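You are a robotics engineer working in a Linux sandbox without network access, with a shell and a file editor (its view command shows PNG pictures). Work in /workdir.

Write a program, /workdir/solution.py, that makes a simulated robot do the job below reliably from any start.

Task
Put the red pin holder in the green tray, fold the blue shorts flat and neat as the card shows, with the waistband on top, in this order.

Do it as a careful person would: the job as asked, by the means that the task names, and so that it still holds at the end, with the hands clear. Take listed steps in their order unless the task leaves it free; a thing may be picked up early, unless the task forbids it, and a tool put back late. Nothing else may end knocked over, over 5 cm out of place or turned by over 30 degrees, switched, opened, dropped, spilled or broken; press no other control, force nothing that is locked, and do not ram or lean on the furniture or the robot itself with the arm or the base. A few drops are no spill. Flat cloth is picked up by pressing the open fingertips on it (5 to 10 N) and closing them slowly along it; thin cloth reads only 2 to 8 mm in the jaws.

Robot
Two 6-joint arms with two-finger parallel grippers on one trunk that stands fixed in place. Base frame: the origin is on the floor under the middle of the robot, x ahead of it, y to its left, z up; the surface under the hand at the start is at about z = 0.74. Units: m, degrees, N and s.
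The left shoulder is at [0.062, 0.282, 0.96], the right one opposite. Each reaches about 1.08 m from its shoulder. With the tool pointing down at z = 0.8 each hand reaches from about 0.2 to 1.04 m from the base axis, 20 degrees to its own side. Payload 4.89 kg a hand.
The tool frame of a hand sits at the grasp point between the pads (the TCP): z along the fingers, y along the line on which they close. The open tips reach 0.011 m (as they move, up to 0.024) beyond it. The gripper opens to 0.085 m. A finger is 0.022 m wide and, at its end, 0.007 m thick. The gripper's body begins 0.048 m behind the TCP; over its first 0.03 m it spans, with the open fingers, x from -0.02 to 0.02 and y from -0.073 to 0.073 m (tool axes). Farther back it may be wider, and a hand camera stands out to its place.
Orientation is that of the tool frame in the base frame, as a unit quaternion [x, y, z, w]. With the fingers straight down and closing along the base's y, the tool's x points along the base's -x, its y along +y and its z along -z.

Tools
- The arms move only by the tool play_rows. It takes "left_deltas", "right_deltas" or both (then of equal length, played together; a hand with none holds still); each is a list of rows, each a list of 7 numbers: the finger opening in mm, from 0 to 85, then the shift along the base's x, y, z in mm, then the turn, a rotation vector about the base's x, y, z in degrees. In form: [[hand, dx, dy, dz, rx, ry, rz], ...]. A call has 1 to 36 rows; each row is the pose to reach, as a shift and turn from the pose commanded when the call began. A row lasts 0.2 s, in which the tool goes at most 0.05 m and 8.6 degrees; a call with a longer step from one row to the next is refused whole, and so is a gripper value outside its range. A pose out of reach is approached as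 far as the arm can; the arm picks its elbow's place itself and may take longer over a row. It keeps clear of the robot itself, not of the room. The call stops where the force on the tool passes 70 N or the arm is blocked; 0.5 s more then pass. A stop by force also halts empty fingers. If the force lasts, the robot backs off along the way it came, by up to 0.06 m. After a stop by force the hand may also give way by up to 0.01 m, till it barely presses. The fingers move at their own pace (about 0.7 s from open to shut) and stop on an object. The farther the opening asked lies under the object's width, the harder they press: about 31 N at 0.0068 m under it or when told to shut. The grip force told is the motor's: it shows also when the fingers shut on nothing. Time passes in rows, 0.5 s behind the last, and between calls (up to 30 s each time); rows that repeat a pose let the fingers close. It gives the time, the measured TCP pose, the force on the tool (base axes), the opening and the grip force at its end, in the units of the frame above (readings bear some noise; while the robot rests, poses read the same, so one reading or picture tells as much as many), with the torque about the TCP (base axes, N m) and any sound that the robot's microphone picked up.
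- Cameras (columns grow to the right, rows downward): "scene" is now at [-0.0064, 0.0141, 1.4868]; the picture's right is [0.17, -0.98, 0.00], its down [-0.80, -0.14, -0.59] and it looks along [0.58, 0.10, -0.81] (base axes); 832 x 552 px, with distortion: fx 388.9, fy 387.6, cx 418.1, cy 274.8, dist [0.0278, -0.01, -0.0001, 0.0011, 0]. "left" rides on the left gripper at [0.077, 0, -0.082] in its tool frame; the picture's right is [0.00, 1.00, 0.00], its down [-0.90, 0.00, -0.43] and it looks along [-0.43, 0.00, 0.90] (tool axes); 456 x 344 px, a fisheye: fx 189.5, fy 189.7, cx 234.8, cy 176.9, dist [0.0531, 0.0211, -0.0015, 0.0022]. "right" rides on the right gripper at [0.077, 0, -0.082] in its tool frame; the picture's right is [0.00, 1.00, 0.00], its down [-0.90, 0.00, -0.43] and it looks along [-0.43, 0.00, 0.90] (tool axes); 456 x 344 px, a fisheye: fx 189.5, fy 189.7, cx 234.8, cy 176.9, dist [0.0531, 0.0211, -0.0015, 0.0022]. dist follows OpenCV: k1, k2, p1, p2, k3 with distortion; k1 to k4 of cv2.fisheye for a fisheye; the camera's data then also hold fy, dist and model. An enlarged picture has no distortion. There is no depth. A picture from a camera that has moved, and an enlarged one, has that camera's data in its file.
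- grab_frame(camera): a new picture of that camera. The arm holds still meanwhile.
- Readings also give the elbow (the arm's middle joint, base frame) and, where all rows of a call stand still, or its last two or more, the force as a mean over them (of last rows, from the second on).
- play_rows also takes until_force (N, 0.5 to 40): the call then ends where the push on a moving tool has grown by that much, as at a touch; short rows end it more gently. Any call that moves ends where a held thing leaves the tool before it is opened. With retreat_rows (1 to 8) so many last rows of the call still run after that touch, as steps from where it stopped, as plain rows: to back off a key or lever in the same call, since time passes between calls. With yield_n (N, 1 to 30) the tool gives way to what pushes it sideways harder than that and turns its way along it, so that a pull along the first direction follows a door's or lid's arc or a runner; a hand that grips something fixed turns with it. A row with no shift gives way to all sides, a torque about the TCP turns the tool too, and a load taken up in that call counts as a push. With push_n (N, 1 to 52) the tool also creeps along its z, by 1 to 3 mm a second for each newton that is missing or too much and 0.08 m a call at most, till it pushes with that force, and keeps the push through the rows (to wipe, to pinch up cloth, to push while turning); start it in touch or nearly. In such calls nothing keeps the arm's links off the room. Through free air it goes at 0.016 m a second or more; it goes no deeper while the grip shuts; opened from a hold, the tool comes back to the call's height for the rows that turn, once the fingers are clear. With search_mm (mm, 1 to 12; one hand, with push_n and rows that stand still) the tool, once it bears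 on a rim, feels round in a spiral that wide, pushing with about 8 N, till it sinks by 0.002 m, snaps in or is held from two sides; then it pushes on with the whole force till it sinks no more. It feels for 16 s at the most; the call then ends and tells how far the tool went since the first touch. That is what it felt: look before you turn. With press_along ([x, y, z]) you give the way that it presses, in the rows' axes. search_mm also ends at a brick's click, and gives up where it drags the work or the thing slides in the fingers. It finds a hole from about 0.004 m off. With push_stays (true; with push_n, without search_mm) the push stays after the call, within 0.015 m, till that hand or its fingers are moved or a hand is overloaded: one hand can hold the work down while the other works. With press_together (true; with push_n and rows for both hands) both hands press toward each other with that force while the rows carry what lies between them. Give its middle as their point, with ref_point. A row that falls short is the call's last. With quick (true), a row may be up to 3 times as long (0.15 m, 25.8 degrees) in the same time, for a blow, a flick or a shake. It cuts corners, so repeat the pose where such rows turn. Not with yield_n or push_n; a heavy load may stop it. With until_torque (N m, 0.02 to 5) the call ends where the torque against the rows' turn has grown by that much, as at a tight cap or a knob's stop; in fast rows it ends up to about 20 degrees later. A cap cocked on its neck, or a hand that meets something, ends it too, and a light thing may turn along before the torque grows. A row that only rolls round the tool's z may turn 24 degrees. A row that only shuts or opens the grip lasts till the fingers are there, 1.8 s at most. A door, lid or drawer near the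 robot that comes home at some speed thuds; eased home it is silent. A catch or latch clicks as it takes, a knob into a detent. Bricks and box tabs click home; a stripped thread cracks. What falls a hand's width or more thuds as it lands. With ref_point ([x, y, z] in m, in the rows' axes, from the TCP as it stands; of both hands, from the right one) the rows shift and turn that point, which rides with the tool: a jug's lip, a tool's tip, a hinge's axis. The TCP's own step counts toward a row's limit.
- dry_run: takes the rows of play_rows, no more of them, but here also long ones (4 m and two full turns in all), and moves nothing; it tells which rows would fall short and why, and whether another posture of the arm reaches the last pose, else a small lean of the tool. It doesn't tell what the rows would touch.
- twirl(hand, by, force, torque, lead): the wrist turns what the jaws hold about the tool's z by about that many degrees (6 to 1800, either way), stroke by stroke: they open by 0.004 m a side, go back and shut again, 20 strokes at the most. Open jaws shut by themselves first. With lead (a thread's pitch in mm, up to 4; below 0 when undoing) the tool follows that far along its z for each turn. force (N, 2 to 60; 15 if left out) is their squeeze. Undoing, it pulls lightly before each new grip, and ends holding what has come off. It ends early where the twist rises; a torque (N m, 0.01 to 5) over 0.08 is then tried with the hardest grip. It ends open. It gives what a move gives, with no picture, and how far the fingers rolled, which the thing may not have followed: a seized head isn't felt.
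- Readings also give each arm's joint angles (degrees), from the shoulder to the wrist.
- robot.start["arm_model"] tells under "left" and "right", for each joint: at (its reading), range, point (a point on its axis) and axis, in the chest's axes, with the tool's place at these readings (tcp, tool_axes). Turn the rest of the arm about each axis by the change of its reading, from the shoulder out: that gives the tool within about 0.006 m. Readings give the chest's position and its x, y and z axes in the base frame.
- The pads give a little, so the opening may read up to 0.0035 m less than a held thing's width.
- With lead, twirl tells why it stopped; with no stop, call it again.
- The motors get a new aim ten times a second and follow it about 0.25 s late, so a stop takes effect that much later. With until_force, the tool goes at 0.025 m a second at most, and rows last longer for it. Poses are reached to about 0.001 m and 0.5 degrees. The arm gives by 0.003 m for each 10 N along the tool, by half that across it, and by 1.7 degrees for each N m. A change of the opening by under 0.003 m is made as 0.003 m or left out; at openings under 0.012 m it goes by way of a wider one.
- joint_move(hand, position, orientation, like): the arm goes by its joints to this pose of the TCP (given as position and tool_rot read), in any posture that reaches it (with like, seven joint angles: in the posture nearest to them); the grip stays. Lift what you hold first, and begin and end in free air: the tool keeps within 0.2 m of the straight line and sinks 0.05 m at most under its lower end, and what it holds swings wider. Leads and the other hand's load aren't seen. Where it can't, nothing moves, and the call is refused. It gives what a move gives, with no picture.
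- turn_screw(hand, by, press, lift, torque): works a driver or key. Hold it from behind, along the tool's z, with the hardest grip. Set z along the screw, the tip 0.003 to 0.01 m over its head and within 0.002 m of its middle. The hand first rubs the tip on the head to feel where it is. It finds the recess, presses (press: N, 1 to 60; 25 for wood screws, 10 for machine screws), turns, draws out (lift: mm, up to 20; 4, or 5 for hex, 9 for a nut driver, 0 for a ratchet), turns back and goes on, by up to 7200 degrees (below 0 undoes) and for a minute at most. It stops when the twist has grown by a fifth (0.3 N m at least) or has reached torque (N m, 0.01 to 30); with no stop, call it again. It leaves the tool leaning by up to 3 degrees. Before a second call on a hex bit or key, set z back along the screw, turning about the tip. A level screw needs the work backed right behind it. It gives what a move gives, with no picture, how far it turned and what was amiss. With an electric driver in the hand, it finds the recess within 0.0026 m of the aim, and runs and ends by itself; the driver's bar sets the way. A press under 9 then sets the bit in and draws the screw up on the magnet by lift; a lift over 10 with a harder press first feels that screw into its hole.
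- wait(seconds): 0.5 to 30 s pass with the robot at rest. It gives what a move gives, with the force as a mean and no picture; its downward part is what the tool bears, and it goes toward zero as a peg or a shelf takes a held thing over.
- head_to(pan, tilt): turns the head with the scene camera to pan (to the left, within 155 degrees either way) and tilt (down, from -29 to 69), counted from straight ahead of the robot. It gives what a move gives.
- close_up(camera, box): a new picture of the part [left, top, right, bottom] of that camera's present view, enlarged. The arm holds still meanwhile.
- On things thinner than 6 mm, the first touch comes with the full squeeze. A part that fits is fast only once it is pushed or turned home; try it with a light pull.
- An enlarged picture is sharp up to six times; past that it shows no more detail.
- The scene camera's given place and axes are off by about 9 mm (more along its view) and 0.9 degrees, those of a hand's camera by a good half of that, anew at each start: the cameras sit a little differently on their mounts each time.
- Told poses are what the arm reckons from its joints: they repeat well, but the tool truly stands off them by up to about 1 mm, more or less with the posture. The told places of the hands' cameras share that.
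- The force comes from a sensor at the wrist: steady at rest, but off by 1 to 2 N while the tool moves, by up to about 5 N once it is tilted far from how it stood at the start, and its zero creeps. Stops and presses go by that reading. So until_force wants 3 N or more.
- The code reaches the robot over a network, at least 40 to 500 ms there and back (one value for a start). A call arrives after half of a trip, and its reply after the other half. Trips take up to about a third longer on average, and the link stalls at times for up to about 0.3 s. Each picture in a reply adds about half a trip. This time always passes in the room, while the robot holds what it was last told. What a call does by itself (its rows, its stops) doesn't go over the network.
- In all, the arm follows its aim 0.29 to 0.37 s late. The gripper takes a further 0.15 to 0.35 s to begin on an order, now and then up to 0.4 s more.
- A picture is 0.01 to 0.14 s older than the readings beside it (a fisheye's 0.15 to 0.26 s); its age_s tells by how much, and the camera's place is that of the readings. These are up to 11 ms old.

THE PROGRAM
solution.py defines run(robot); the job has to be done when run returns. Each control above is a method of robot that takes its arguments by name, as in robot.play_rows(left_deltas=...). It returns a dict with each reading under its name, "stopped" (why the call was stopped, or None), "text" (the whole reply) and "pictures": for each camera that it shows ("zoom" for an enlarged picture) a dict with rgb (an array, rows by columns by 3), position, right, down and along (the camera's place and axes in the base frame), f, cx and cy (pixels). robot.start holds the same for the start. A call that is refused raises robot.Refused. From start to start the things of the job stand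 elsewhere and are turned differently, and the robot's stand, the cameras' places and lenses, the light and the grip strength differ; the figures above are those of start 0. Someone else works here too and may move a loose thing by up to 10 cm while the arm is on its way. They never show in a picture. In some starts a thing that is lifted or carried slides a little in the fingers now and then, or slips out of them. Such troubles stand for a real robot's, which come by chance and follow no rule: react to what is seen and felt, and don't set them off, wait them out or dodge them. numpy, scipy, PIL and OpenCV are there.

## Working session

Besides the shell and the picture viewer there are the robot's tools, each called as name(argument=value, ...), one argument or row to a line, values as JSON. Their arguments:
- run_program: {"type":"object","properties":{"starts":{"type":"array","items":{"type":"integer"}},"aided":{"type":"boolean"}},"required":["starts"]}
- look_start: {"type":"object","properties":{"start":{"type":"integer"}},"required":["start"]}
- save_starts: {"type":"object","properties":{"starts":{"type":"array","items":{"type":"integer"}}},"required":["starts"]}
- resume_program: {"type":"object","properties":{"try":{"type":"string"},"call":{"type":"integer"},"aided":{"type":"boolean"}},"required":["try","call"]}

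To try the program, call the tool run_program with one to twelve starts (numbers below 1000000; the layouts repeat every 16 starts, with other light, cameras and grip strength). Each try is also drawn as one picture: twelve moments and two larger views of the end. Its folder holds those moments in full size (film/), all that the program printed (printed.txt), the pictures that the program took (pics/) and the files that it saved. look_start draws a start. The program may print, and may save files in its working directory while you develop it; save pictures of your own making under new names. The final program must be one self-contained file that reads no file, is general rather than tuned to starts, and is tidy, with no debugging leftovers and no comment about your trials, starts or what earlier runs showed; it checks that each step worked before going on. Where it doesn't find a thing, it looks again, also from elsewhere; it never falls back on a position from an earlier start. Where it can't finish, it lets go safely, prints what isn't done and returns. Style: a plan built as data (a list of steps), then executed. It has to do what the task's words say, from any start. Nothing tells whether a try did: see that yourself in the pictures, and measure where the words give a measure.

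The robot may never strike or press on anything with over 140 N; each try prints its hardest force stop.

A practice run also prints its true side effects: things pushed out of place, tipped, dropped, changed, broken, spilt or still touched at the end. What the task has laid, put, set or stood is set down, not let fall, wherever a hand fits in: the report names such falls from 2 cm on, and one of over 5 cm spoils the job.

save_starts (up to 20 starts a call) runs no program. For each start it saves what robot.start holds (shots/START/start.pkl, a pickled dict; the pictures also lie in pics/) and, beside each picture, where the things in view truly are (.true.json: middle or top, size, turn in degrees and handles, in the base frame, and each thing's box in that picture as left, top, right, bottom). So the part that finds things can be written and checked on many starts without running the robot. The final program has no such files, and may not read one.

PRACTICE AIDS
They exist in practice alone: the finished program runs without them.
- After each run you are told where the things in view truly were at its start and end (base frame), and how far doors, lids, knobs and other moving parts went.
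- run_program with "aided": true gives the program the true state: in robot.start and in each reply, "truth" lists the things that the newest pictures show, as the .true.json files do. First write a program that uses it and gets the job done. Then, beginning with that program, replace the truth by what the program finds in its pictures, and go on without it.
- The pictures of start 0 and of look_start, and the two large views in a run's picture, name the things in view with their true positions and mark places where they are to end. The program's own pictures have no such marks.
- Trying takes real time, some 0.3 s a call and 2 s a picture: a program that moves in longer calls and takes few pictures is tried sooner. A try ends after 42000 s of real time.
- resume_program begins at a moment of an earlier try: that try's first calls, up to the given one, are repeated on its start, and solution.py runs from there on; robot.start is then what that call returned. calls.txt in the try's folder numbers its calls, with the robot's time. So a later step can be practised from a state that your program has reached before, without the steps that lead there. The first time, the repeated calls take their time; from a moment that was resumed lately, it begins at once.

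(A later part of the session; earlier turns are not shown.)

View /workdir/v/a.png

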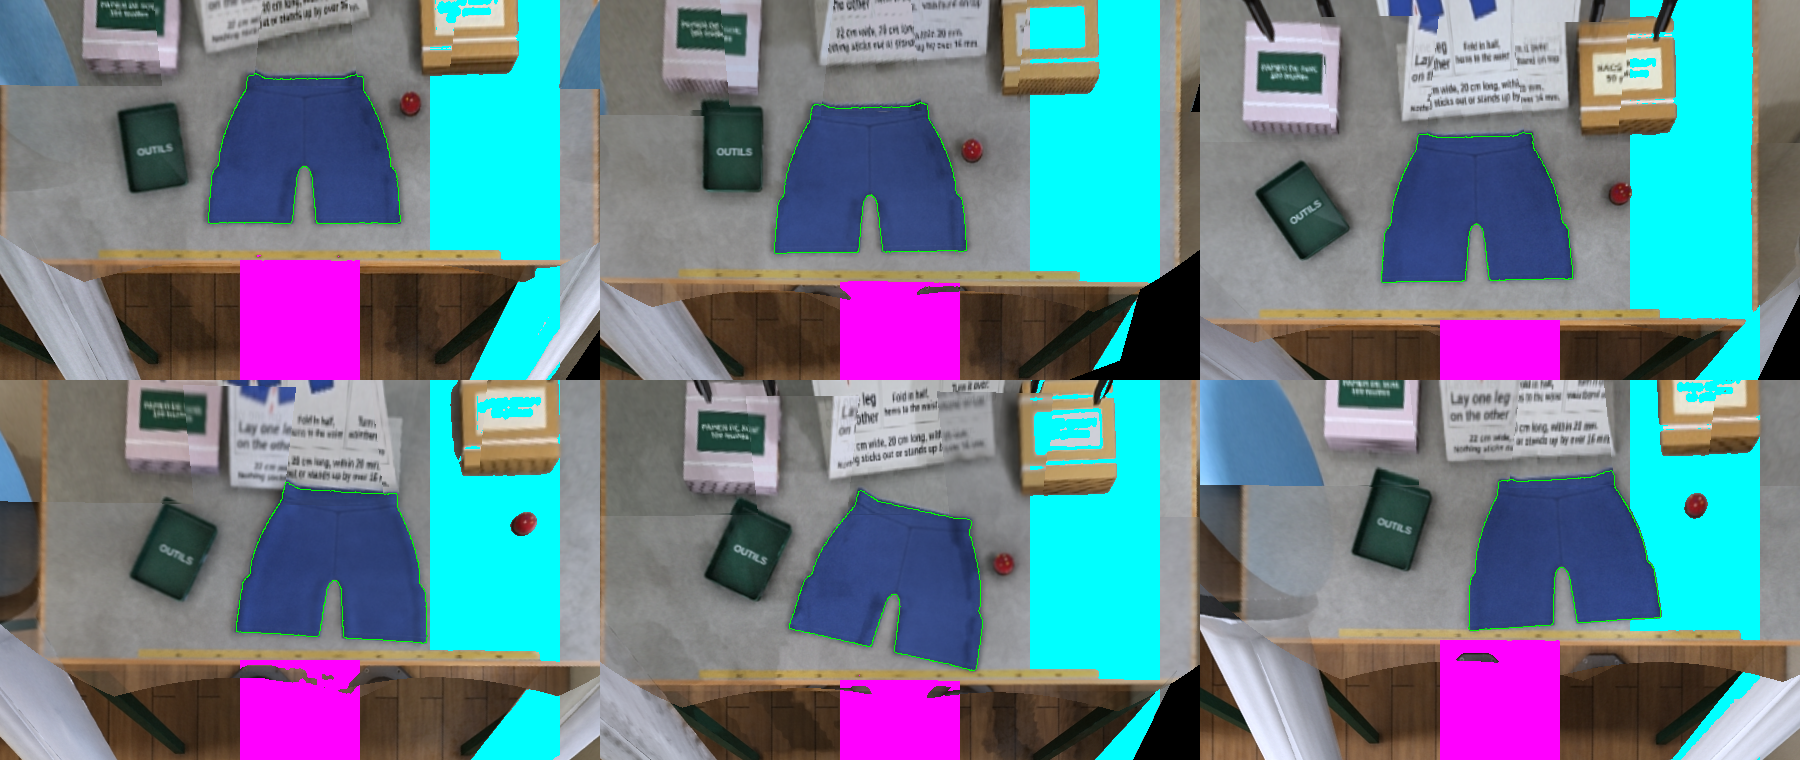

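```bash
cd /workdir; ls; cat src/p1_see.py
```

```text
dev
pics
runs
shots
solution.py
src
start0
v
"""Put the red pin holder in the green tray, then fold the blue shorts as the card shows.

Lengths are in metres and angles in degrees; finger openings are in millimetres.
"""
import itertools
from collections import namedtuple

import cv2
import numpy as np
from scipy import ndimage
from scipy.optimize import least_squares
from scipy.spatial import cKDTree
from scipy.spatial.distance import cdist
from scipy.spatial.transform import Rotation

HANDS = ("left", "right")
SIDE = {"left": 1, "right": -1}
UP = np.array([0.0, 0.0, 1.0])
TABLE_Z = 0.74


class Trouble(Exception):
    """A step did not come out as it should."""


# ---------------------------------------------------------------- plane geometry

def unit(vector):
    return np.asarray(vector, float) / np.linalg.norm(vector)


def heading(vector):
    return np.degrees(np.arctan2(vector[1], vector[0]))


def at_height(xy, z):
    xy = np.asarray(xy, float)
    return np.concatenate([xy, np.full(xy.shape[:-1] + (1,), z)], -1)


class Frame:
    """Axes on the table: `along` runs from the hems to the waist, `across` to the left of that."""

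    def __init__(self, origin, angle):
        self.origin, self.angle = np.asarray(origin, float), angle
        self.along = np.array([np.cos(np.radians(angle)), np.sin(np.radians(angle))])
        self.across = np.array([-self.along[1], self.along[0]])

    def point(self, along, across):
        return self.origin + np.multiply.outer(along, self.along) + np.multiply.outer(across, self.across)

    def local(self, xy):
        offset = np.asarray(xy) - self.origin
        return np.stack([offset @ self.along, offset @ self.across], -1)


class Grid:
    """The cells of a top view; rows run along the base's x, columns along its y."""

    def __init__(self, low, high, cell):
        self.low, self.cell = np.asarray(low, float), cell
        counts = np.round((np.asarray(high) - self.low) / cell).astype(int)
        self.xy = self.low + cell * np.moveaxis(np.indices(counts), 0, -1)

    def contour_xy(self, contour):
        return self.low + self.cell * contour.reshape(-1, 2)[:, ::-1]

    def sample(self, image, xy):
        index = np.moveaxis((np.asarray(xy) - self.low) / self.cell, -1, 0)
        return ndimage.map_coordinates(image.astype(np.float32), index, order=1)


WORK_AREA = Grid((0.15, -0.9), (1.25, 0.9), 0.0025)


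# ---------------------------------------------------------------- cameras

def mounted(picture, error):
    """Place and axes of a camera, put right by its mounting error (shift and turn, in its own axes)."""
    axes = np.array([picture["right"], picture["down"], picture["along"]], float)
    position = np.asarray(picture["position"], float) + error[:3] @ axes
    return position, Rotation.from_rotvec(error[3:]).as_matrix().T @ axes


class View:
    """One picture, with the means to lay it out on a level plane."""

    def __init__(self, camera, picture, error, fingers_open=True):
        self.camera, self.picture, self.fingers_open = camera, picture, fingers_open
        self.position, self.axes = mounted(picture, error)
        self.white = self.table_colour()

    def pixels(self, points):
        """Where points show in the picture, and whether they do (a hand's own fingers hide some)."""
        picture, k = self.picture, self.picture["dist"]
        x, y, z = np.moveaxis((points - self.position) @ self.axes.T, -1, 0)
        if picture["model"] == "fisheye":
            radius = np.hypot(x, y) + 1e-9
            angle = np.arctan2(radius, z)
            scale = angle * np.polyval([k[3], k[2], k[1], k[0], 1], angle ** 2) / radius
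            a, b = x * scale, y * scale
            shows = (angle < 1.08) & (y < (0.12 if self.fingers_open else 0.06) * z)
            if self.fingers_open:
                shows |= (abs(x) < 0.24 * z) & (y > 0) & (y < 0.55 * z)
        else:
            a, b = x / np.maximum(z, 1e-3), y / np.maximum(z, 1e-3)
            square = np.minimum(a * a + b * b, 4.0)
            shows = square < 4.0
            scale = np.polyval([k[4], k[1], k[0], 1], square)
            a, b = (a * scale + 2 * k[2] * a * b + k[3] * (square + 2 * a * a),
                    b * scale + 2 * k[3] * a * b + k[2] * (square + 2 * b * b))
        column, row = picture["f"] * a + picture["cx"], picture["fy"] * b + picture["cy"]
        height, width = picture["rgb"].shape[:2]
        shows &= (column > 2) & (column < width - 3) & (row > 2) & (row < height - 3)
        return column.astype(np.float32), row.astype(np.float32), shows

    def laid_out(self, xy, z):
        column, row, shows = self.pixels(at_height(xy, z))
        return cv2.remap(self.picture["rgb"].astype(np.float32), column, row, cv2.INTER_LINEAR), shows

    def table_colour(self):
        rgb, shows = self.laid_out(WORK_AREA.xy[::2, ::2], TABLE_Z)
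        grey = shows & (rgb.min(-1) > 0.66 * rgb.max(-1)) & (rgb.min(-1) > 45)
        return np.median(rgb[grey], axis=0) if grey.sum() > 50 else np.full(3, 128.0)

    def top_view(self, grid, z):
        """Colours on the grid, scaled so that the table is (1, 1, 1), and how well each cell is seen."""
        rgb, shows = self.laid_out(grid.xy, z)
        distance = np.linalg.norm(at_height(grid.xy, z) - self.position, axis=-1)
        steepness = (self.position[2] - z) / distance
        return (rgb / self.white).astype(np.float32), shows * steepness ** 6 / distance ** 2


def merged_top_view(views, grid, z):
    tops = [view.top_view(grid, z) for view in views]
    total = sum(weight for _, weight in tops)
    rgb = sum(rgb * weight[..., None] for rgb, weight in tops) / (total[..., None] + 1e-12)
    return rgb.astype(np.float32), total > 0


# ---------------------------------------------------------------- finding things

def channels(rgb):
    return np.moveaxis(cv2.GaussianBlur(rgb, (0, 0), 1.0), -1, 0)


def is_blue(rgb):
    r, g, b = channels(rgb)
    return (b - (r + g) / 2 > 0.13 * (r + g + b) + 0.02) & (b - g > 0.55 * (b - r))


def is_red(rgb):
    r, g, b = channels(rgb)
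    return (r > 2.0 * g + 0.05) & (r > 1.6 * b) & (g - b < 0.12 * r)


def is_green(rgb):
    r, g, b = channels(rgb)
    return (g > 1.35 * r + 0.01) & (g > 1.02 * b) & (g < 1.0)


def is_orange(rgb):
    r, g, b = channels(rgb)
    return (r > 1.2 * g) & (r > 1.5 * b) & (g > b)


def is_bare_table(rgb):
    colours = channels(rgb)
    return (colours.min(0) > 0.82 * colours.max(0)) & (colours.min(0) > 0.5) & (colours.max(0) < 1.5)


def blobs(mask, grid, closing):
    """The outer contours of a mask, after gaps up to `closing` wide have been filled."""
    size = 2 * int(closing / grid.cell / 2) + 1
    kernel = cv2.getStructuringElement(cv2.MORPH_ELLIPSE, (size, size))
    closed = cv2.morphologyEx(mask.astype(np.uint8), cv2.MORPH_CLOSE, kernel)
    contours = cv2.findContours(closed, cv2.RETR_EXTERNAL, cv2.CHAIN_APPROX_NONE)[0]
    return [grid.contour_xy(contour) for contour in contours if len(contour) > 12]


def area(outline):
    return cv2.contourArea(np.float32(outline))


def middle(outline):
    moments = cv2.moments(np.float32(outline * 1000))
    return np.array([moments["m10"], moments["m01"]]) / moments["m00"] / 1000


def depth_inside(outline, xy):
    """Distance of a point from an outline; below zero outside it."""
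    return cv2.pointPolygonTest(np.float32(outline * 1000), tuple(float(v) * 1000 for v in xy), True) / 1000


def normals(outline, span=4):
    tangent = np.roll(outline, -span, 0) - np.roll(outline, span, 0)
    tangent /= np.linalg.norm(tangent, axis=1, keepdims=True) + 1e-12
    turn = np.sign(cv2.contourArea(np.float32(outline), True))
    return turn * np.stack([tangent[:, 1], -tangent[:, 0]], 1)


def find_pin_holder(views):
    """The middle of the round red thing, from the view that sees it best."""
    found = []
    for view in views:
        rgb, weight = view.top_view(WORK_AREA, TABLE_Z + 0.022)
        for outline in blobs(is_red(rgb) & (weight > 0), WORK_AREA, 0.012):
            hull = cv2.convexHull(np.float32(outline))[:, 0].astype(float)
            sides = sorted(cv2.minAreaRect(np.float32(hull))[1])
            if 0.03 < sides[0] < 0.058 and sides[1] < 0.075:
                seen_well = WORK_AREA.sample(weight, outline + 0.004 * normals(outline)).min()
                found.append((seen_well, middle(hull)))
    return max(found, key=lambda item: item[0])[1] if found else None


Tray = namedtuple("Tray", "middle outline")


def find_tray(views):
    """The green rectangle of a tray's size that has table round it."""
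    found = []
    for view in views:
        rgb, weight = view.top_view(WORK_AREA, TABLE_Z + 0.015)
        table = is_bare_table(rgb)
        for outline in blobs(is_green(rgb) & (weight > 0), WORK_AREA, 0.02):
            box = cv2.minAreaRect(np.float32(outline))
            short, long = sorted(box[1])
            if 0.11 < short < 0.19 and 0.17 < long < 0.26 and area(outline) > 0.65 * short * long:
                if WORK_AREA.sample(table, outline + 0.025 * normals(outline)).mean() > 0.4:
                    seen_well = np.percentile(WORK_AREA.sample(weight, outline + 0.005 * normals(outline)), 15)
                    found.append((seen_well, Tray(np.array(box[0]), cv2.boxPoints(box).astype(float))))
    return max(found, key=lambda item: item[0])[1] if found else None


def find_table_edge(views, shorts):
    """The x at which the table's orange front edge ends, in front of the shorts."""
    rgb, seen = merged_top_view(views, WORK_AREA, TABLE_Z)
    x, y = WORK_AREA.xy[:, 0, 0], WORK_AREA.xy[0, :, 1]
    columns = (y > shorts[:, 1].min() - 0.1) & (y < shorts[:, 1].max() + 0.1)
    share = (is_orange(rgb) & seen)[:, columns].sum(1) / np.maximum(seen[:, columns].sum(1), 40)
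    rows = np.flatnonzero((share > 0.35) & (x < shorts[:, 0].min() + 0.05))
    return x[rows.max()] if len(rows) else shorts[:, 0].min() - 0.02


def locate_cloth(views):
    """The rough middle of the largest blue patch."""
    rgb, seen = merged_top_view(views, WORK_AREA, TABLE_Z)
    patches = [p for p in blobs(is_blue(rgb) & seen, WORK_AREA, 0.01) if 0.02 < area(p) < 0.25]
    return middle(max(patches, key=area)) if patches else None


def trace_cloth(views, near, z):
    """The cloth's outline, set on the steepest change of colour, and which of its points are really seen."""
    grid = Grid(np.asarray(near) - 0.36, np.asarray(near) + 0.36, 0.0015)
    rgb, seen = merged_top_view(views, grid, z)
    patches = blobs(is_blue(rgb) & seen, grid, 0.005)
    if not patches:
        return None, None
    outline = max(patches, key=area)
    outward = normals(outline)
    steps = np.linspace(-0.006, 0.006, 13)
    r, g, b = channels(rgb)
    profile = grid.sample(b - (r + g) / 2, outline[:, None] + steps[:, None] * outward[:, None])
    fall = np.maximum(-np.gradient(profile, axis=1), 0) ** 2 + 1e-12
    shift = ndimage.gaussian_filter1d(fall @ steps / fall.sum(1), 2, mode="wrap")
    outside = outline + 0.009 * outward
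    really_seen = (grid.sample(seen, outside) > 0.99) & (grid.sample(g, outside) > 0.3)
    return outline + shift[:, None] * outward, really_seen


def mounting_errors(views, near):
    """The mounting error of each camera that makes all views agree on the flat cloth's outline."""
    z = TABLE_Z + 0.004
    cameras = sorted({view.camera for view in views})
    traces = []
    for view in views:
        outline, seen = trace_cloth([view], near, z)
        if outline is not None and seen.sum() > 100:
            rays = (at_height(outline[seen], z) - view.position) @ view.axes.T
            traces.append((view, rays, normals(outline)[seen]))
    usual = np.concatenate([np.repeat([0.006, 0.011] if c == "scene" else [0.0035, 0.006], 3) for c in cameras])

    def outlines(scaled):
        errors = dict(zip(cameras, (scaled * usual).reshape(-1, 6)))
        for view, rays, _ in traces:
            position, axes = mounted(view.picture, errors[view.camera])
            rays = rays @ axes
            yield position[:2] + rays[:, :2] * (z - position[2]) / rays[:, 2:]

    def misfits(scaled, matches):
        points = list(outlines(scaled))
        return np.concatenate([((points[i][a] - points[j][b]) * traces[j][2][b]).sum(1) * weight
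                               for i, j, a, b, weight in matches] + [scaled * 0.002])

    scaled = np.zeros(len(usual))
    for reach in (0.04, 0.015, 0.008):
        points, matches = list(outlines(scaled)), []
        for i, j in itertools.combinations(range(len(traces)), 2):
            a = np.arange(0, len(points[i]), 5)
            distance, b = cKDTree(points[j]).query(points[i][a])
            good = (distance < reach) & ((traces[i][2][a] * traces[j][2][b]).sum(1) > 0.9)
            weight = 0.2 if "scene" in (traces[i][0].camera, traces[j][0].camera) else 1.0
            matches.append((i, j, a[good], b[good], weight))
        scaled = least_squares(misfits, scaled, args=(matches,), loss="soft_l1", f_scale=0.001, max_nfev=12).x
    return dict(zip(cameras, (scaled * usual).reshape(-1, 6)))


class Cloth:
    """An outline of the shorts, spread or folded, in their own frame."""

    def __init__(self, outline, frame):
        self.outline, self.frame = outline, frame
        self.points = frame.local(outline)
        self.low, self.high = np.percentile(self.points, [1, 99], axis=0)
        self.length, self.width = self.high - self.low
        self.centre = (self.low + self.high) / 2
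        self.middle = frame.point(*self.centre)
        self.area = area(outline)

    def edge(self, axis, sign, at):
        """How far the cloth reaches along an axis (0 or 1), where the other coordinate is `at`."""
        band = self.points[abs(self.points[:, 1 - axis] - at) < 0.008, axis]
        if not len(band):
            raise Trouble("the shorts have no edge where one should be")
        return np.median(band[sign * band > (sign * band).max() - 0.008])

    def end(self, sign, across):
        return self.edge(0, sign, across)

    def side(self, sign, along):
        return self.edge(1, sign, along)


def spread_shorts(outline):
    """Spread shorts in a frame whose origin lies between the hems; the gap between the legs tells which end."""
    hull = cv2.convexHull(np.float32(outline))[:, 0].astype(float)
    crotch = max(outline[::3], key=lambda point: depth_inside(hull, point))
    mouth = [p for p in outline if np.linalg.norm(p - crotch) < 0.1]
    frame = Frame(crotch, heading(middle(outline) - np.mean(mouth, axis=0)))
    for band in (0.04, 0.012):
        local = frame.local(outline)
        ends = local[(abs(local[:, 1]) > 0.06) & (abs(local[:, 1]) < 0.2) & (local[:, 0] < -0.03)]
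        hems = np.concatenate([leg[leg[:, 0] < leg[:, 0].min() + band]
                               for leg in (ends[ends[:, 1] > 0], ends[ends[:, 1] < 0]) if len(leg)] or [ends])
        if len(hems) < 50:
            raise Trouble("the shorts do not lie spread out")
        frame = Frame(crotch, frame.angle - np.degrees(np.arctan(np.polyfit(hems[:, 1], hems[:, 0], 1)[0])))
    cloth = Cloth(outline, frame)
    return Cloth(outline, Frame(frame.point(cloth.low[0], cloth.centre[1]), frame.angle))
```

```bash
cd /workdir; cat dev/lib.py; echo ------; cat dev/kin.py; echo ------; cat dev/mk.sh; echo -----; cat dev/e2.py; echo -----; cat dev/e4.py; echo ----; cat dev/e5.py
```

```text
import numpy as np, cv2, time
from scipy.spatial.transform import Rotation as Rot, Slerp
HANDS=('left','right')
DOWN=Rot.from_quat([0,1,0,0])
def rz(a): return Rot.from_euler('z',a,degrees=True)
def rv(axis,a):
    axis=np.array(axis,float); return Rot.from_rotvec(axis/np.linalg.norm(axis)*np.radians(a))
def tip_reach(gap):
    return (np.sqrt(57.2**2-(gap/2-5.3)**2)-32.6)/1000
class Bot:
    def __init__(s,robot):
        s.r=robot; s.last=robot.start
        s.gap={h:min(85.,round(robot.start[h+'_finger_gap']*1000)) for h in HANDS}
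        for h in HANDS:
            if robot.start[h+'_grip_force']>10: s.gap[h]=0
    def pos(s,h): return np.array(s.last[h+'_position'])
    def rot(s,h): return Rot.from_quat(s.last[h+'_tool_rot'])
    def force(s,h): return np.array(s.last[h+'_ft_force'])
    def show(s,tag=''):
        r=s.last
        print(tag,'t=%.1f real %.0f'%(r['time_s'],time.time()-T0),(r['stopped'] or '')[:40],*['| %s %s F%s gap %.1f gf %.0f'%(h[0],r[h+'_position'],r[h+'_ft_force'],r[h+'_finger_gap']*1000,r[h+'_grip_force']) for h in HANDS])
    def truth(s):
        for t in s.last.get('truth',[]):
            if t['name']=='blue shorts': print('   T',t['own_corners'],'neck',t['neck'],'top',t['top_z'],'open',t['lies_open'])
    def play(s,paths,**kw):
        n=max(len(p) for p in paths.values())
        paths={h:list(p)+[p[-1]]*(n-len(p)) for h,p in paths.items()}
        k=int(np.ceil(n/36)); size=int(np.ceil(n/k))
        base={h:(s.pos(h),s.rot(h)) for h in paths}
        for a in range(0,n,size):
            args={}
            for h,p in paths.items():
                p0,r0=base[h]
                args[h+'_deltas']=[[float(g),*map(float,(np.asarray(q)-p0)*1000),*map(float,(r*r0.inv()).as_rotvec(degrees=True))] for q,r,g in p[a:a+size]]
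                base[h]=(np.asarray(p[a:a+size][-1][0]),p[a:a+size][-1][1])
                s.gap[h]=p[a:a+size][-1][2]
            s.last=s.r.play_rows(**args,**kw)
            if s.last['stopped']: break
        extra=[l for l in s.last['text'].split('\n') if not any(l.startswith(w) for w in ('time_s','left_','right_','chest','head pan','left joints','right joints'))]
        if extra: print('   >>',extra)
        return s.last
    def go(s,goals,step=0.04,turn=7.,**kw):
        """goals: hand -> list of (pos, rot, gap); same count for both hands."""
        cur={h:(s.pos(h),s.rot(h),s.gap[h]) for h in goals}
        paths={h:[] for h in goals}
        for i in range(len(next(iter(goals.values())))):
            nxt={h:tuple(c if v is None else v for v,c in zip(goals[h][i],cur[h])) for h in goals}
            n=int(max(1,*[np.ceil(max(np.linalg.norm(np.array(nxt[h][0])-cur[h][0])/step,np.degrees((nxt[h][1]*cur[h][1].inv()).magnitude())/turn)) for h in goals]))
            for h in goals:
                (p0,r0,g0),(p1,r1,g1)=cur[h],nxt[h]; p0=np.array(p0);p1=np.array(p1)
                w=(r1*r0.inv()).as_rotvec()
                paths[h]+=[(p0+(p1-p0)*j/n,Rot.from_rotvec(w*j/n)*r0,g1) for j in range(1,n+1)]
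            cur=nxt
        return s.play(paths,**kw)
    def zoom(s,c,half=0.2):
        pic=s.scene
        pts=np.array([[c[0]+a*half,c[1]+b*half,z] for a in(-1,1) for b in(-1,1) for z in (0.74,0.8)])
        d=pts-pic['position']; uv=np.stack([d@pic['right'],d@pic['down']],1)/(d@pic['along'])[:,None]*pic['f']+[pic['cx'],pic['cy']]
        lo=np.maximum(uv.min(0),0); hi=np.minimum(uv.max(0),[831,551])
        return s.r.close_up(camera='scene',box=[int(lo[0]),int(lo[1]),int(hi[0]),int(hi[1])])['pictures']['zoom']
    def pinch(s,hands,force=7,n=3,hold=6):
        s.play({h:[(s.pos(h),s.rot(h),s.gap[h])]*hold+[(s.pos(h),s.rot(h),s.gap[h]*max(0,1-(j+1)/n)) for j in range(n)] for h in hands},push_n=force); s.show('shut')
T0=time.time()
def arc(a,b,lift,n,R0,R1,g=0,round_=0.5):
    a=np.array(a,float);b=np.array(b,float); w=(R1*R0.inv()).as_rotvec(); out=[]
    for t in np.linspace(0,1,n+1)[1:]:
        s=(1-np.cos(np.pi*t))/2; s=0.5*s+0.5*t
        tri=1-abs(2*s-1); cir=np.sqrt(max(0,1-(2*s-1)**2))
        p=a+(b-a)*s+[0,0,lift*((1-round_)*tri+round_*cir)]
        out.append((p,Rot.from_rotvec(w*s)*R0,g))
    return out
def project(pic, pts):
    d=np.asarray(pts,float)-pic['position']
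    x,y,z=d@pic['right'],d@pic['down'],d@pic['along']
    k=pic.get('dist')
    if pic.get('model')=='fisheye':
        r=np.hypot(x,y)+1e-12; t=np.arctan2(r,z); t2=t*t
        s=t*(1+t2*(k[0]+t2*(k[1]+t2*(k[2]+t2*k[3]))))/r
        u,v=x*s,y*s
    else:
        z=np.maximum(z,1e-3); u,v=x/z,y/z
        if k is not None:
            r2=np.minimum(u*u+v*v,3); s=1+r2*(k[0]+r2*(k[1]+r2*k[4]))
            u,v=u*s+2*k[2]*u*v+k[3]*(r2+2*u*u), v*s+k[2]*(r2+2*v*v)+2*k[3]*u*v
    return np.stack([pic['f']*u+pic['cx'],pic.get('fy',pic['f'])*v+pic['cy']],-1)
def blue(rgb):
    r,g,b=[cv2.GaussianBlur(rgb[...,i].astype(np.float32),(0,0),1.0) for i in range(3)]
    return ((b-(r+g)/2)/(r+g+b+20)>0.09)&((b-g)>0.55*(b-r))
def outline(pic,c,z=0.745,half=0.3,off=(0,0)):
    n=int(2*half/0.001); xs=c[0]-half+np.arange(n)*.001; ys=c[1]-half+np.arange(n)*.001
    X,Y=np.meshgrid(xs,ys,indexing='ij'); uv=project(pic,np.stack([X,Y,0*X+z],-1)).astype(np.float32)
    m=cv2.remap(blue(pic['rgb']).astype(np.uint8),uv[...,0],uv[...,1],cv2.INTER_NEAREST)
    cs=cv2.findContours(m,cv2.RETR_EXTERNAL,cv2.CHAIN_APPROX_NONE)[0]; k=max(cs,key=cv2.contourArea)[:,0]
    return np.stack([xs[k[:,1]],ys[k[:,0]]],1)+off
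def pinch2(b,inward,force=7,n=6,hold=5):
    P={}
    for h,d in inward.items():
        p,R,g=b.pos(h),b.rot(h),b.gap[h]; d=np.array(d,float)
        P[h]=[(p,R,g)]*hold+[(p+d*((g-4)/2000*min(1,(j+1)/n)+0.0003*max(0,j+1-n)),R,g*max(0,1-(j+1)/n)) for j in range(n+2)]
    b.play(P,push_n=force); b.show('shut')
------
import numpy as np
from scipy.spatial.transform import Rotation as Rot
DOWN=Rot.from_quat([0,1,0,0])
def rz(a): return Rot.from_euler('z',a,degrees=True)
def rv(axis,a):
    axis=np.array(axis,float); return Rot.from_rotvec(axis/np.linalg.norm(axis)*np.radians(a))
Z=np.array([0,0,1.])
def arm(hand,p,R):
    s=1 if hand=='left' else -1
    M=R.as_matrix(); B=np.array([0.06,0.42*s,0.96]); zt=M[:,2]
    W=np.asarray(p)-0.242*zt; d=(W-B)[:2]; r=np.linalg.norm(d)
    a=np.arctan2(d[1],d[0])+s*np.arcsin(0.127/r)
    u=np.array([np.cos(a),np.sin(a),0]); n=-s*np.cross(Z,u)
    a5=s*np.cross(n,zt); a5/=np.linalg.norm(a5)
    P4=W-0.1*a5; P3=P4-0.127*n
    h,v=(P3-B)@u,P3[2]-B[2]; D=np.hypot(h,v)
    c=np.clip((0.425**2+D*D-0.392**2)/(2*0.425*D),-1,1)
    e=np.arctan2(v,h)+np.arccos(c)
    E=B+0.425*(np.cos(e)*u+np.sin(e)*Z)
    roll=np.degrees(np.arctan2(np.cross(a5,-M[:,0])@(-zt),a5@-M[:,0]))
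    caps=[(B+0.138*n,E+0.138*n,0.06),(E-0.03*n,E+0.15*n,0.065),(E,P3,0.045),(P3-0.03*n,P4,0.045),(P4-0.04*a5,W,0.045),(W-0.04*zt,W+0.15*zt,0.045),(W+0.16*zt,W+0.16*zt+0.08*M[:,0],0.028),(W+0.19*zt-0.03*M[:,1],W+0.19*zt+0.03*M[:,1],0.025)]
    return dict(spare=0.817-D,roll=roll,caps=caps,E=E,pan=np.degrees(a))
def segd(a,b,c,d):
    t=np.linspace(0,1,12)[:,None]
    return np.linalg.norm((a+(b-a)*t)[:,None]-(c+(d-c)*t)[None],axis=2).min()
def clear(A,B):
    return min((segd(a,b,c,d)-r-q,i,j) for i,(a,b,r) in enumerate(A['caps']) for j,(c,d,q) in enumerate(B['caps']))
if __name__=='__main__':
    A=arm('left',[0.5166,0.2941,0.9879],DOWN);print(A['E'],A['roll'],A['pan'])
    A=arm('right',[0.68,-0.1806,1.0026],DOWN);print(A['E'],A['roll'],A['pan'])
    for t in (0,20,45):
        for pl,pr,sg in (([0.715,-0.05,0.765],[0.38,-0.145,0.765],0),([0.715,0.08,0.88],[0.38,0.08,0.95],.5),([0.715,0.21,0.775],[0.38,0.305,0.775],1)):
            R=rv([1,0,0],-t*sg)*DOWN
            L,Rr=arm('left',pl,R),arm('right',pr,R); print(t,sg,R.as_matrix()[:,2].round(2),round(L['spare'],3),round(Rr['spare'],3),clear(L,Rr))
        for pr,pl,sg in (([0.715,0.21,0.765],[0.38,0.305,0.765],0),([0.715,-0.05,0.775],[0.38,-0.145,0.775],1)):
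            R=rv([1,0,0],t*sg)*DOWN
            L,Rr=arm('left',pl,R),arm('right',pr,R); print('   other',t,sg,R.as_matrix()[:,2].round(2),round(L['spare'],3),round(Rr['spare'],3),clear(L,Rr))
------
#!/bin/bash
cat /workdir/dev/lib.py $1 > /workdir/solution.py
-----
def arc(a,b,lift,n,R0,R1,g=0):
    a=np.array(a,float);b=np.array(b,float); w=(R1*R0.inv()).as_rotvec(); out=[]
    for t in np.linspace(0,1,n+1)[1:]:
        s=(1-np.cos(np.pi*t))/2; s=0.5*s+0.5*t
        tri=1-abs(2*s-1); cir=np.sqrt(max(0,1-(2*s-1)**2))
        p=a+(b-a)*s+[0,0,lift*(0.5*tri+0.5*cir)]
        out.append((p,Rot.from_rotvec(w*s)*R0,g))
    return out
def run(robot):
    b=Bot(robot); b.scene=robot.start['pictures']['scene']
    N=np.array([0.383,0.300]); F=np.array([0.712,0.206]); G=32
    b.go({'right':[([0.40,0.0,0.88],DOWN,G),([*N,0.80],DOWN,G),([*N,0.773],DOWN,G)],'left':[([0.68,0.25,0.9],DOWN,G),([*F,0.80],DOWN,G),([*F,0.777],DOWN,G)]},step=0.045); b.show('above')
    b.pinch(HANDS); b.truth()
    b.zoom((0.55,0.2),0.2)
    R1=rv([1,0,0],45)*DOWN
    P={'right':arc(b.pos('right'),[N[0],0.16-N[1]+0.0,0.772],0.19,24,DOWN,R1),'left':arc(b.pos('left'),[F[0],0.16-F[1],0.778],0.11,24,DOWN,DOWN)}
    b.play({h:p[:12] for h,p in P.items()}); b.show('mid'); b.truth(); b.zoom((0.55,0.08),0.25)
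    b.play({h:p[12:] for h,p in P.items()}); b.show('end'); b.truth(); b.zoom((0.55,0.0),0.22)
    robot.grab_frame(camera='left');robot.grab_frame(camera='right')
    b.go({h:[(None,None,24),(b.pos(h)-b.rot(h).apply([0,0,0.05]),None,24)] for h in HANDS},step=0.02); b.show('open'); b.truth()
    b.go({'right':[([0.45,-0.3,0.95],DOWN,None)],'left':[([0.6,0.15,1.0],DOWN,None)]},step=0.045); b.show('away'); b.truth()
    b.zoom((0.55,-0.04),0.2)
    robot.grab_frame(camera='left')
-----
def run(robot):
    b=Bot(robot); b.scene=robot.grab_frame(camera='scene')['pictures']['scene']; OFF=(-0.003,0.017)
    G=40; RL=rz(-90)*DOWN; RR=rz(90)*DOWN
    b.go({'left':[([0.712,-0.03,0.82],DOWN,0),([0.712,-0.03,0.775],DOWN,0)]},step=0.045); b.truth()
    b.go({'left':[([0.712,-0.105,0.773],DOWN,0),([0.712,-0.105,0.81],DOWN,0),([0.712,0.06,0.81],DOWN,0)]},step=0.025); b.show('wiped'); b.truth(); b.zoom((0.7,-0.01),0.09)
    b.go({'left':[([0.712,0.06,0.767],DOWN,0),([0.712,0.06,0.767],DOWN,0),([0.712,0.06,0.83],DOWN,G)]},step=0.015); b.show('pressed'); b.truth(); b.zoom((0.7,-0.01),0.09)
    L=np.array([0.398,0.031]); R=np.array([0.397,-0.134])
    b.go({'right':[([*R,0.83],RR,G),([*R,0.772],RR,G)],'left':[([*L,0.83],RL,G),([*L,0.772],RL,G)]},step=0.045,turn=8); b.show('above')
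    pinch2(b,{h:[1,0,0] for h in HANDS}); b.truth()
    b.zoom((0.42,-0.05),0.12)
    T=rv([0,1,0],20)
    sp={'left':0.003,'right':-0.003}
    P={h:arc(b.pos(h)+[0,sp[h],0],b.pos(h)+[0.285,sp[h],0.012],0.135,18,b.rot(h),T*b.rot(h)) for h in HANDS}
    b.play({h:p[:9] for h,p in P.items()}); b.show('mid'); b.truth(); b.zoom((0.58,-0.04),0.2)
    b.play({h:p[9:] for h,p in P.items()}); b.show('end'); b.truth(); b.zoom((0.62,-0.04),0.16)
    b.go({h:[(None,None,20),(b.pos(h)+[0.03,0,0.003],b.rot(h)*rv([1,0,0],0),20),(b.pos(h)+[0.03,0,0.06],None,20)] for h in HANDS},step=0.015); b.show('open'); b.truth()
    b.go({'right':[([0.62,-0.26,0.88],RR,G)],'left':[([0.62,0.18,0.88],RL,G)]},step=0.045); b.show('away'); b.truth()
    o=outline(b.zoom((0.62,-0.04),0.15),(0.62,-0.04),z=0.75,half=0.16,off=OFF); print(o.min(0),o.max(0))
    x0=o[:,0].min(); near=o[o[:,0]<x0+0.035]; yl,yr=near[:,1].max()-0.02,near[:,1].min()+0.02
    xl=o[abs(o[:,1]-yl)<0.005][:,0].min(); xr=o[abs(o[:,1]-yr)<0.005][:,0].min()
    G=44; L=[xl+0.017,yl]; R=[xr+0.017,yr]; print(L,R)
    b.go({'right':[([*R,0.82],RR,G),([*R,0.774],RR,G)],'left':[([*L,0.82],RL,G),([*L,0.774],RL,G)]},step=0.035,turn=8); b.show('above')
    pinch2(b,{h:[0,0,0.01] for h in HANDS}); b.truth(); b.zoom((0.58,-0.04),0.13)
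    p={h:b.pos(h) for h in HANDS}
    b.go({h:[(p[h]+[0.03,sp[h],0.10],None,0),(p[h]+[0.02,sp[h],0.2],None,0),(p[h]+[-0.09,sp[h],0.205],None,0)] for h in HANDS},step=0.025); b.show('up'); b.truth(); b.zoom((0.5,-0.04),0.2)
    T=rv([0,1,0],35)
    b.go({h:[(p[h]+[-0.04,sp[h],0.16],None,0),(p[h]+[0.12,sp[h],0.03],T*b.rot(h),0),(p[h]+[0.15,sp[h],0.012],None,0)] for h in HANDS},step=0.02); b.show('down'); b.truth(); b.zoom((0.6,-0.04),0.16)
    b.go({h:[(None,None,24),(b.pos(h)+[0.03,0,0.005],None,24),(b.pos(h)+[0.03,0,0.06],None,24)] for h in HANDS},step=0.015); b.show('open'); b.truth()
    b.go({'right':[([0.62,-0.3,0.9],DOWN,G)],'left':[([0.55,-0.04,1.02],DOWN,85)]},step=0.045); b.show('away'); b.truth()
    robot.grab_frame(camera='left')
    b.go({'left':[([0.55,0.3,1.02],DOWN,85)]},step=0.045); b.show('away'); b.truth()
    o=outline(b.zoom((0.6,-0.04),0.15),(0.6,-0.04),z=0.75,half=0.16,off=OFF); print(o.min(0),o.max(0))
----
def run(robot):
    b=Bot(robot); t=[x for x in robot.start['truth'] if x['name']=='blue shorts'][0]
    c=np.array(t['own_corners'])[:,:2].mean(0)
    S={'left':1,'right':-1}
    b.go({h:[([b.pos(h)[0],b.pos(h)[1],1.06],DOWN,85),([c[0]-0.02,c[1]+0.24*S[h],1.06],DOWN,85)] for h in HANDS},step=0.048); b.show('A')
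    for h in HANDS: robot.grab_frame(camera=h)
    robot.grab_frame(camera='scene')
    r=robot.close_up(camera='left',box=[40,10,300,205]); print(r['text'],{k:(v if k!='rgb' else v.shape) for k,v in r['pictures']['zoom'].items()})
    b.go({h:[([c[0]-0.02,c[1]+0.11*S[h],0.93],rz(-90*S[h])*DOWN,85)] for h in HANDS},step=0.048,turn=8.4); b.show('B')
    for h in HANDS: robot.grab_frame(camera=h)
    print(time.time())
```

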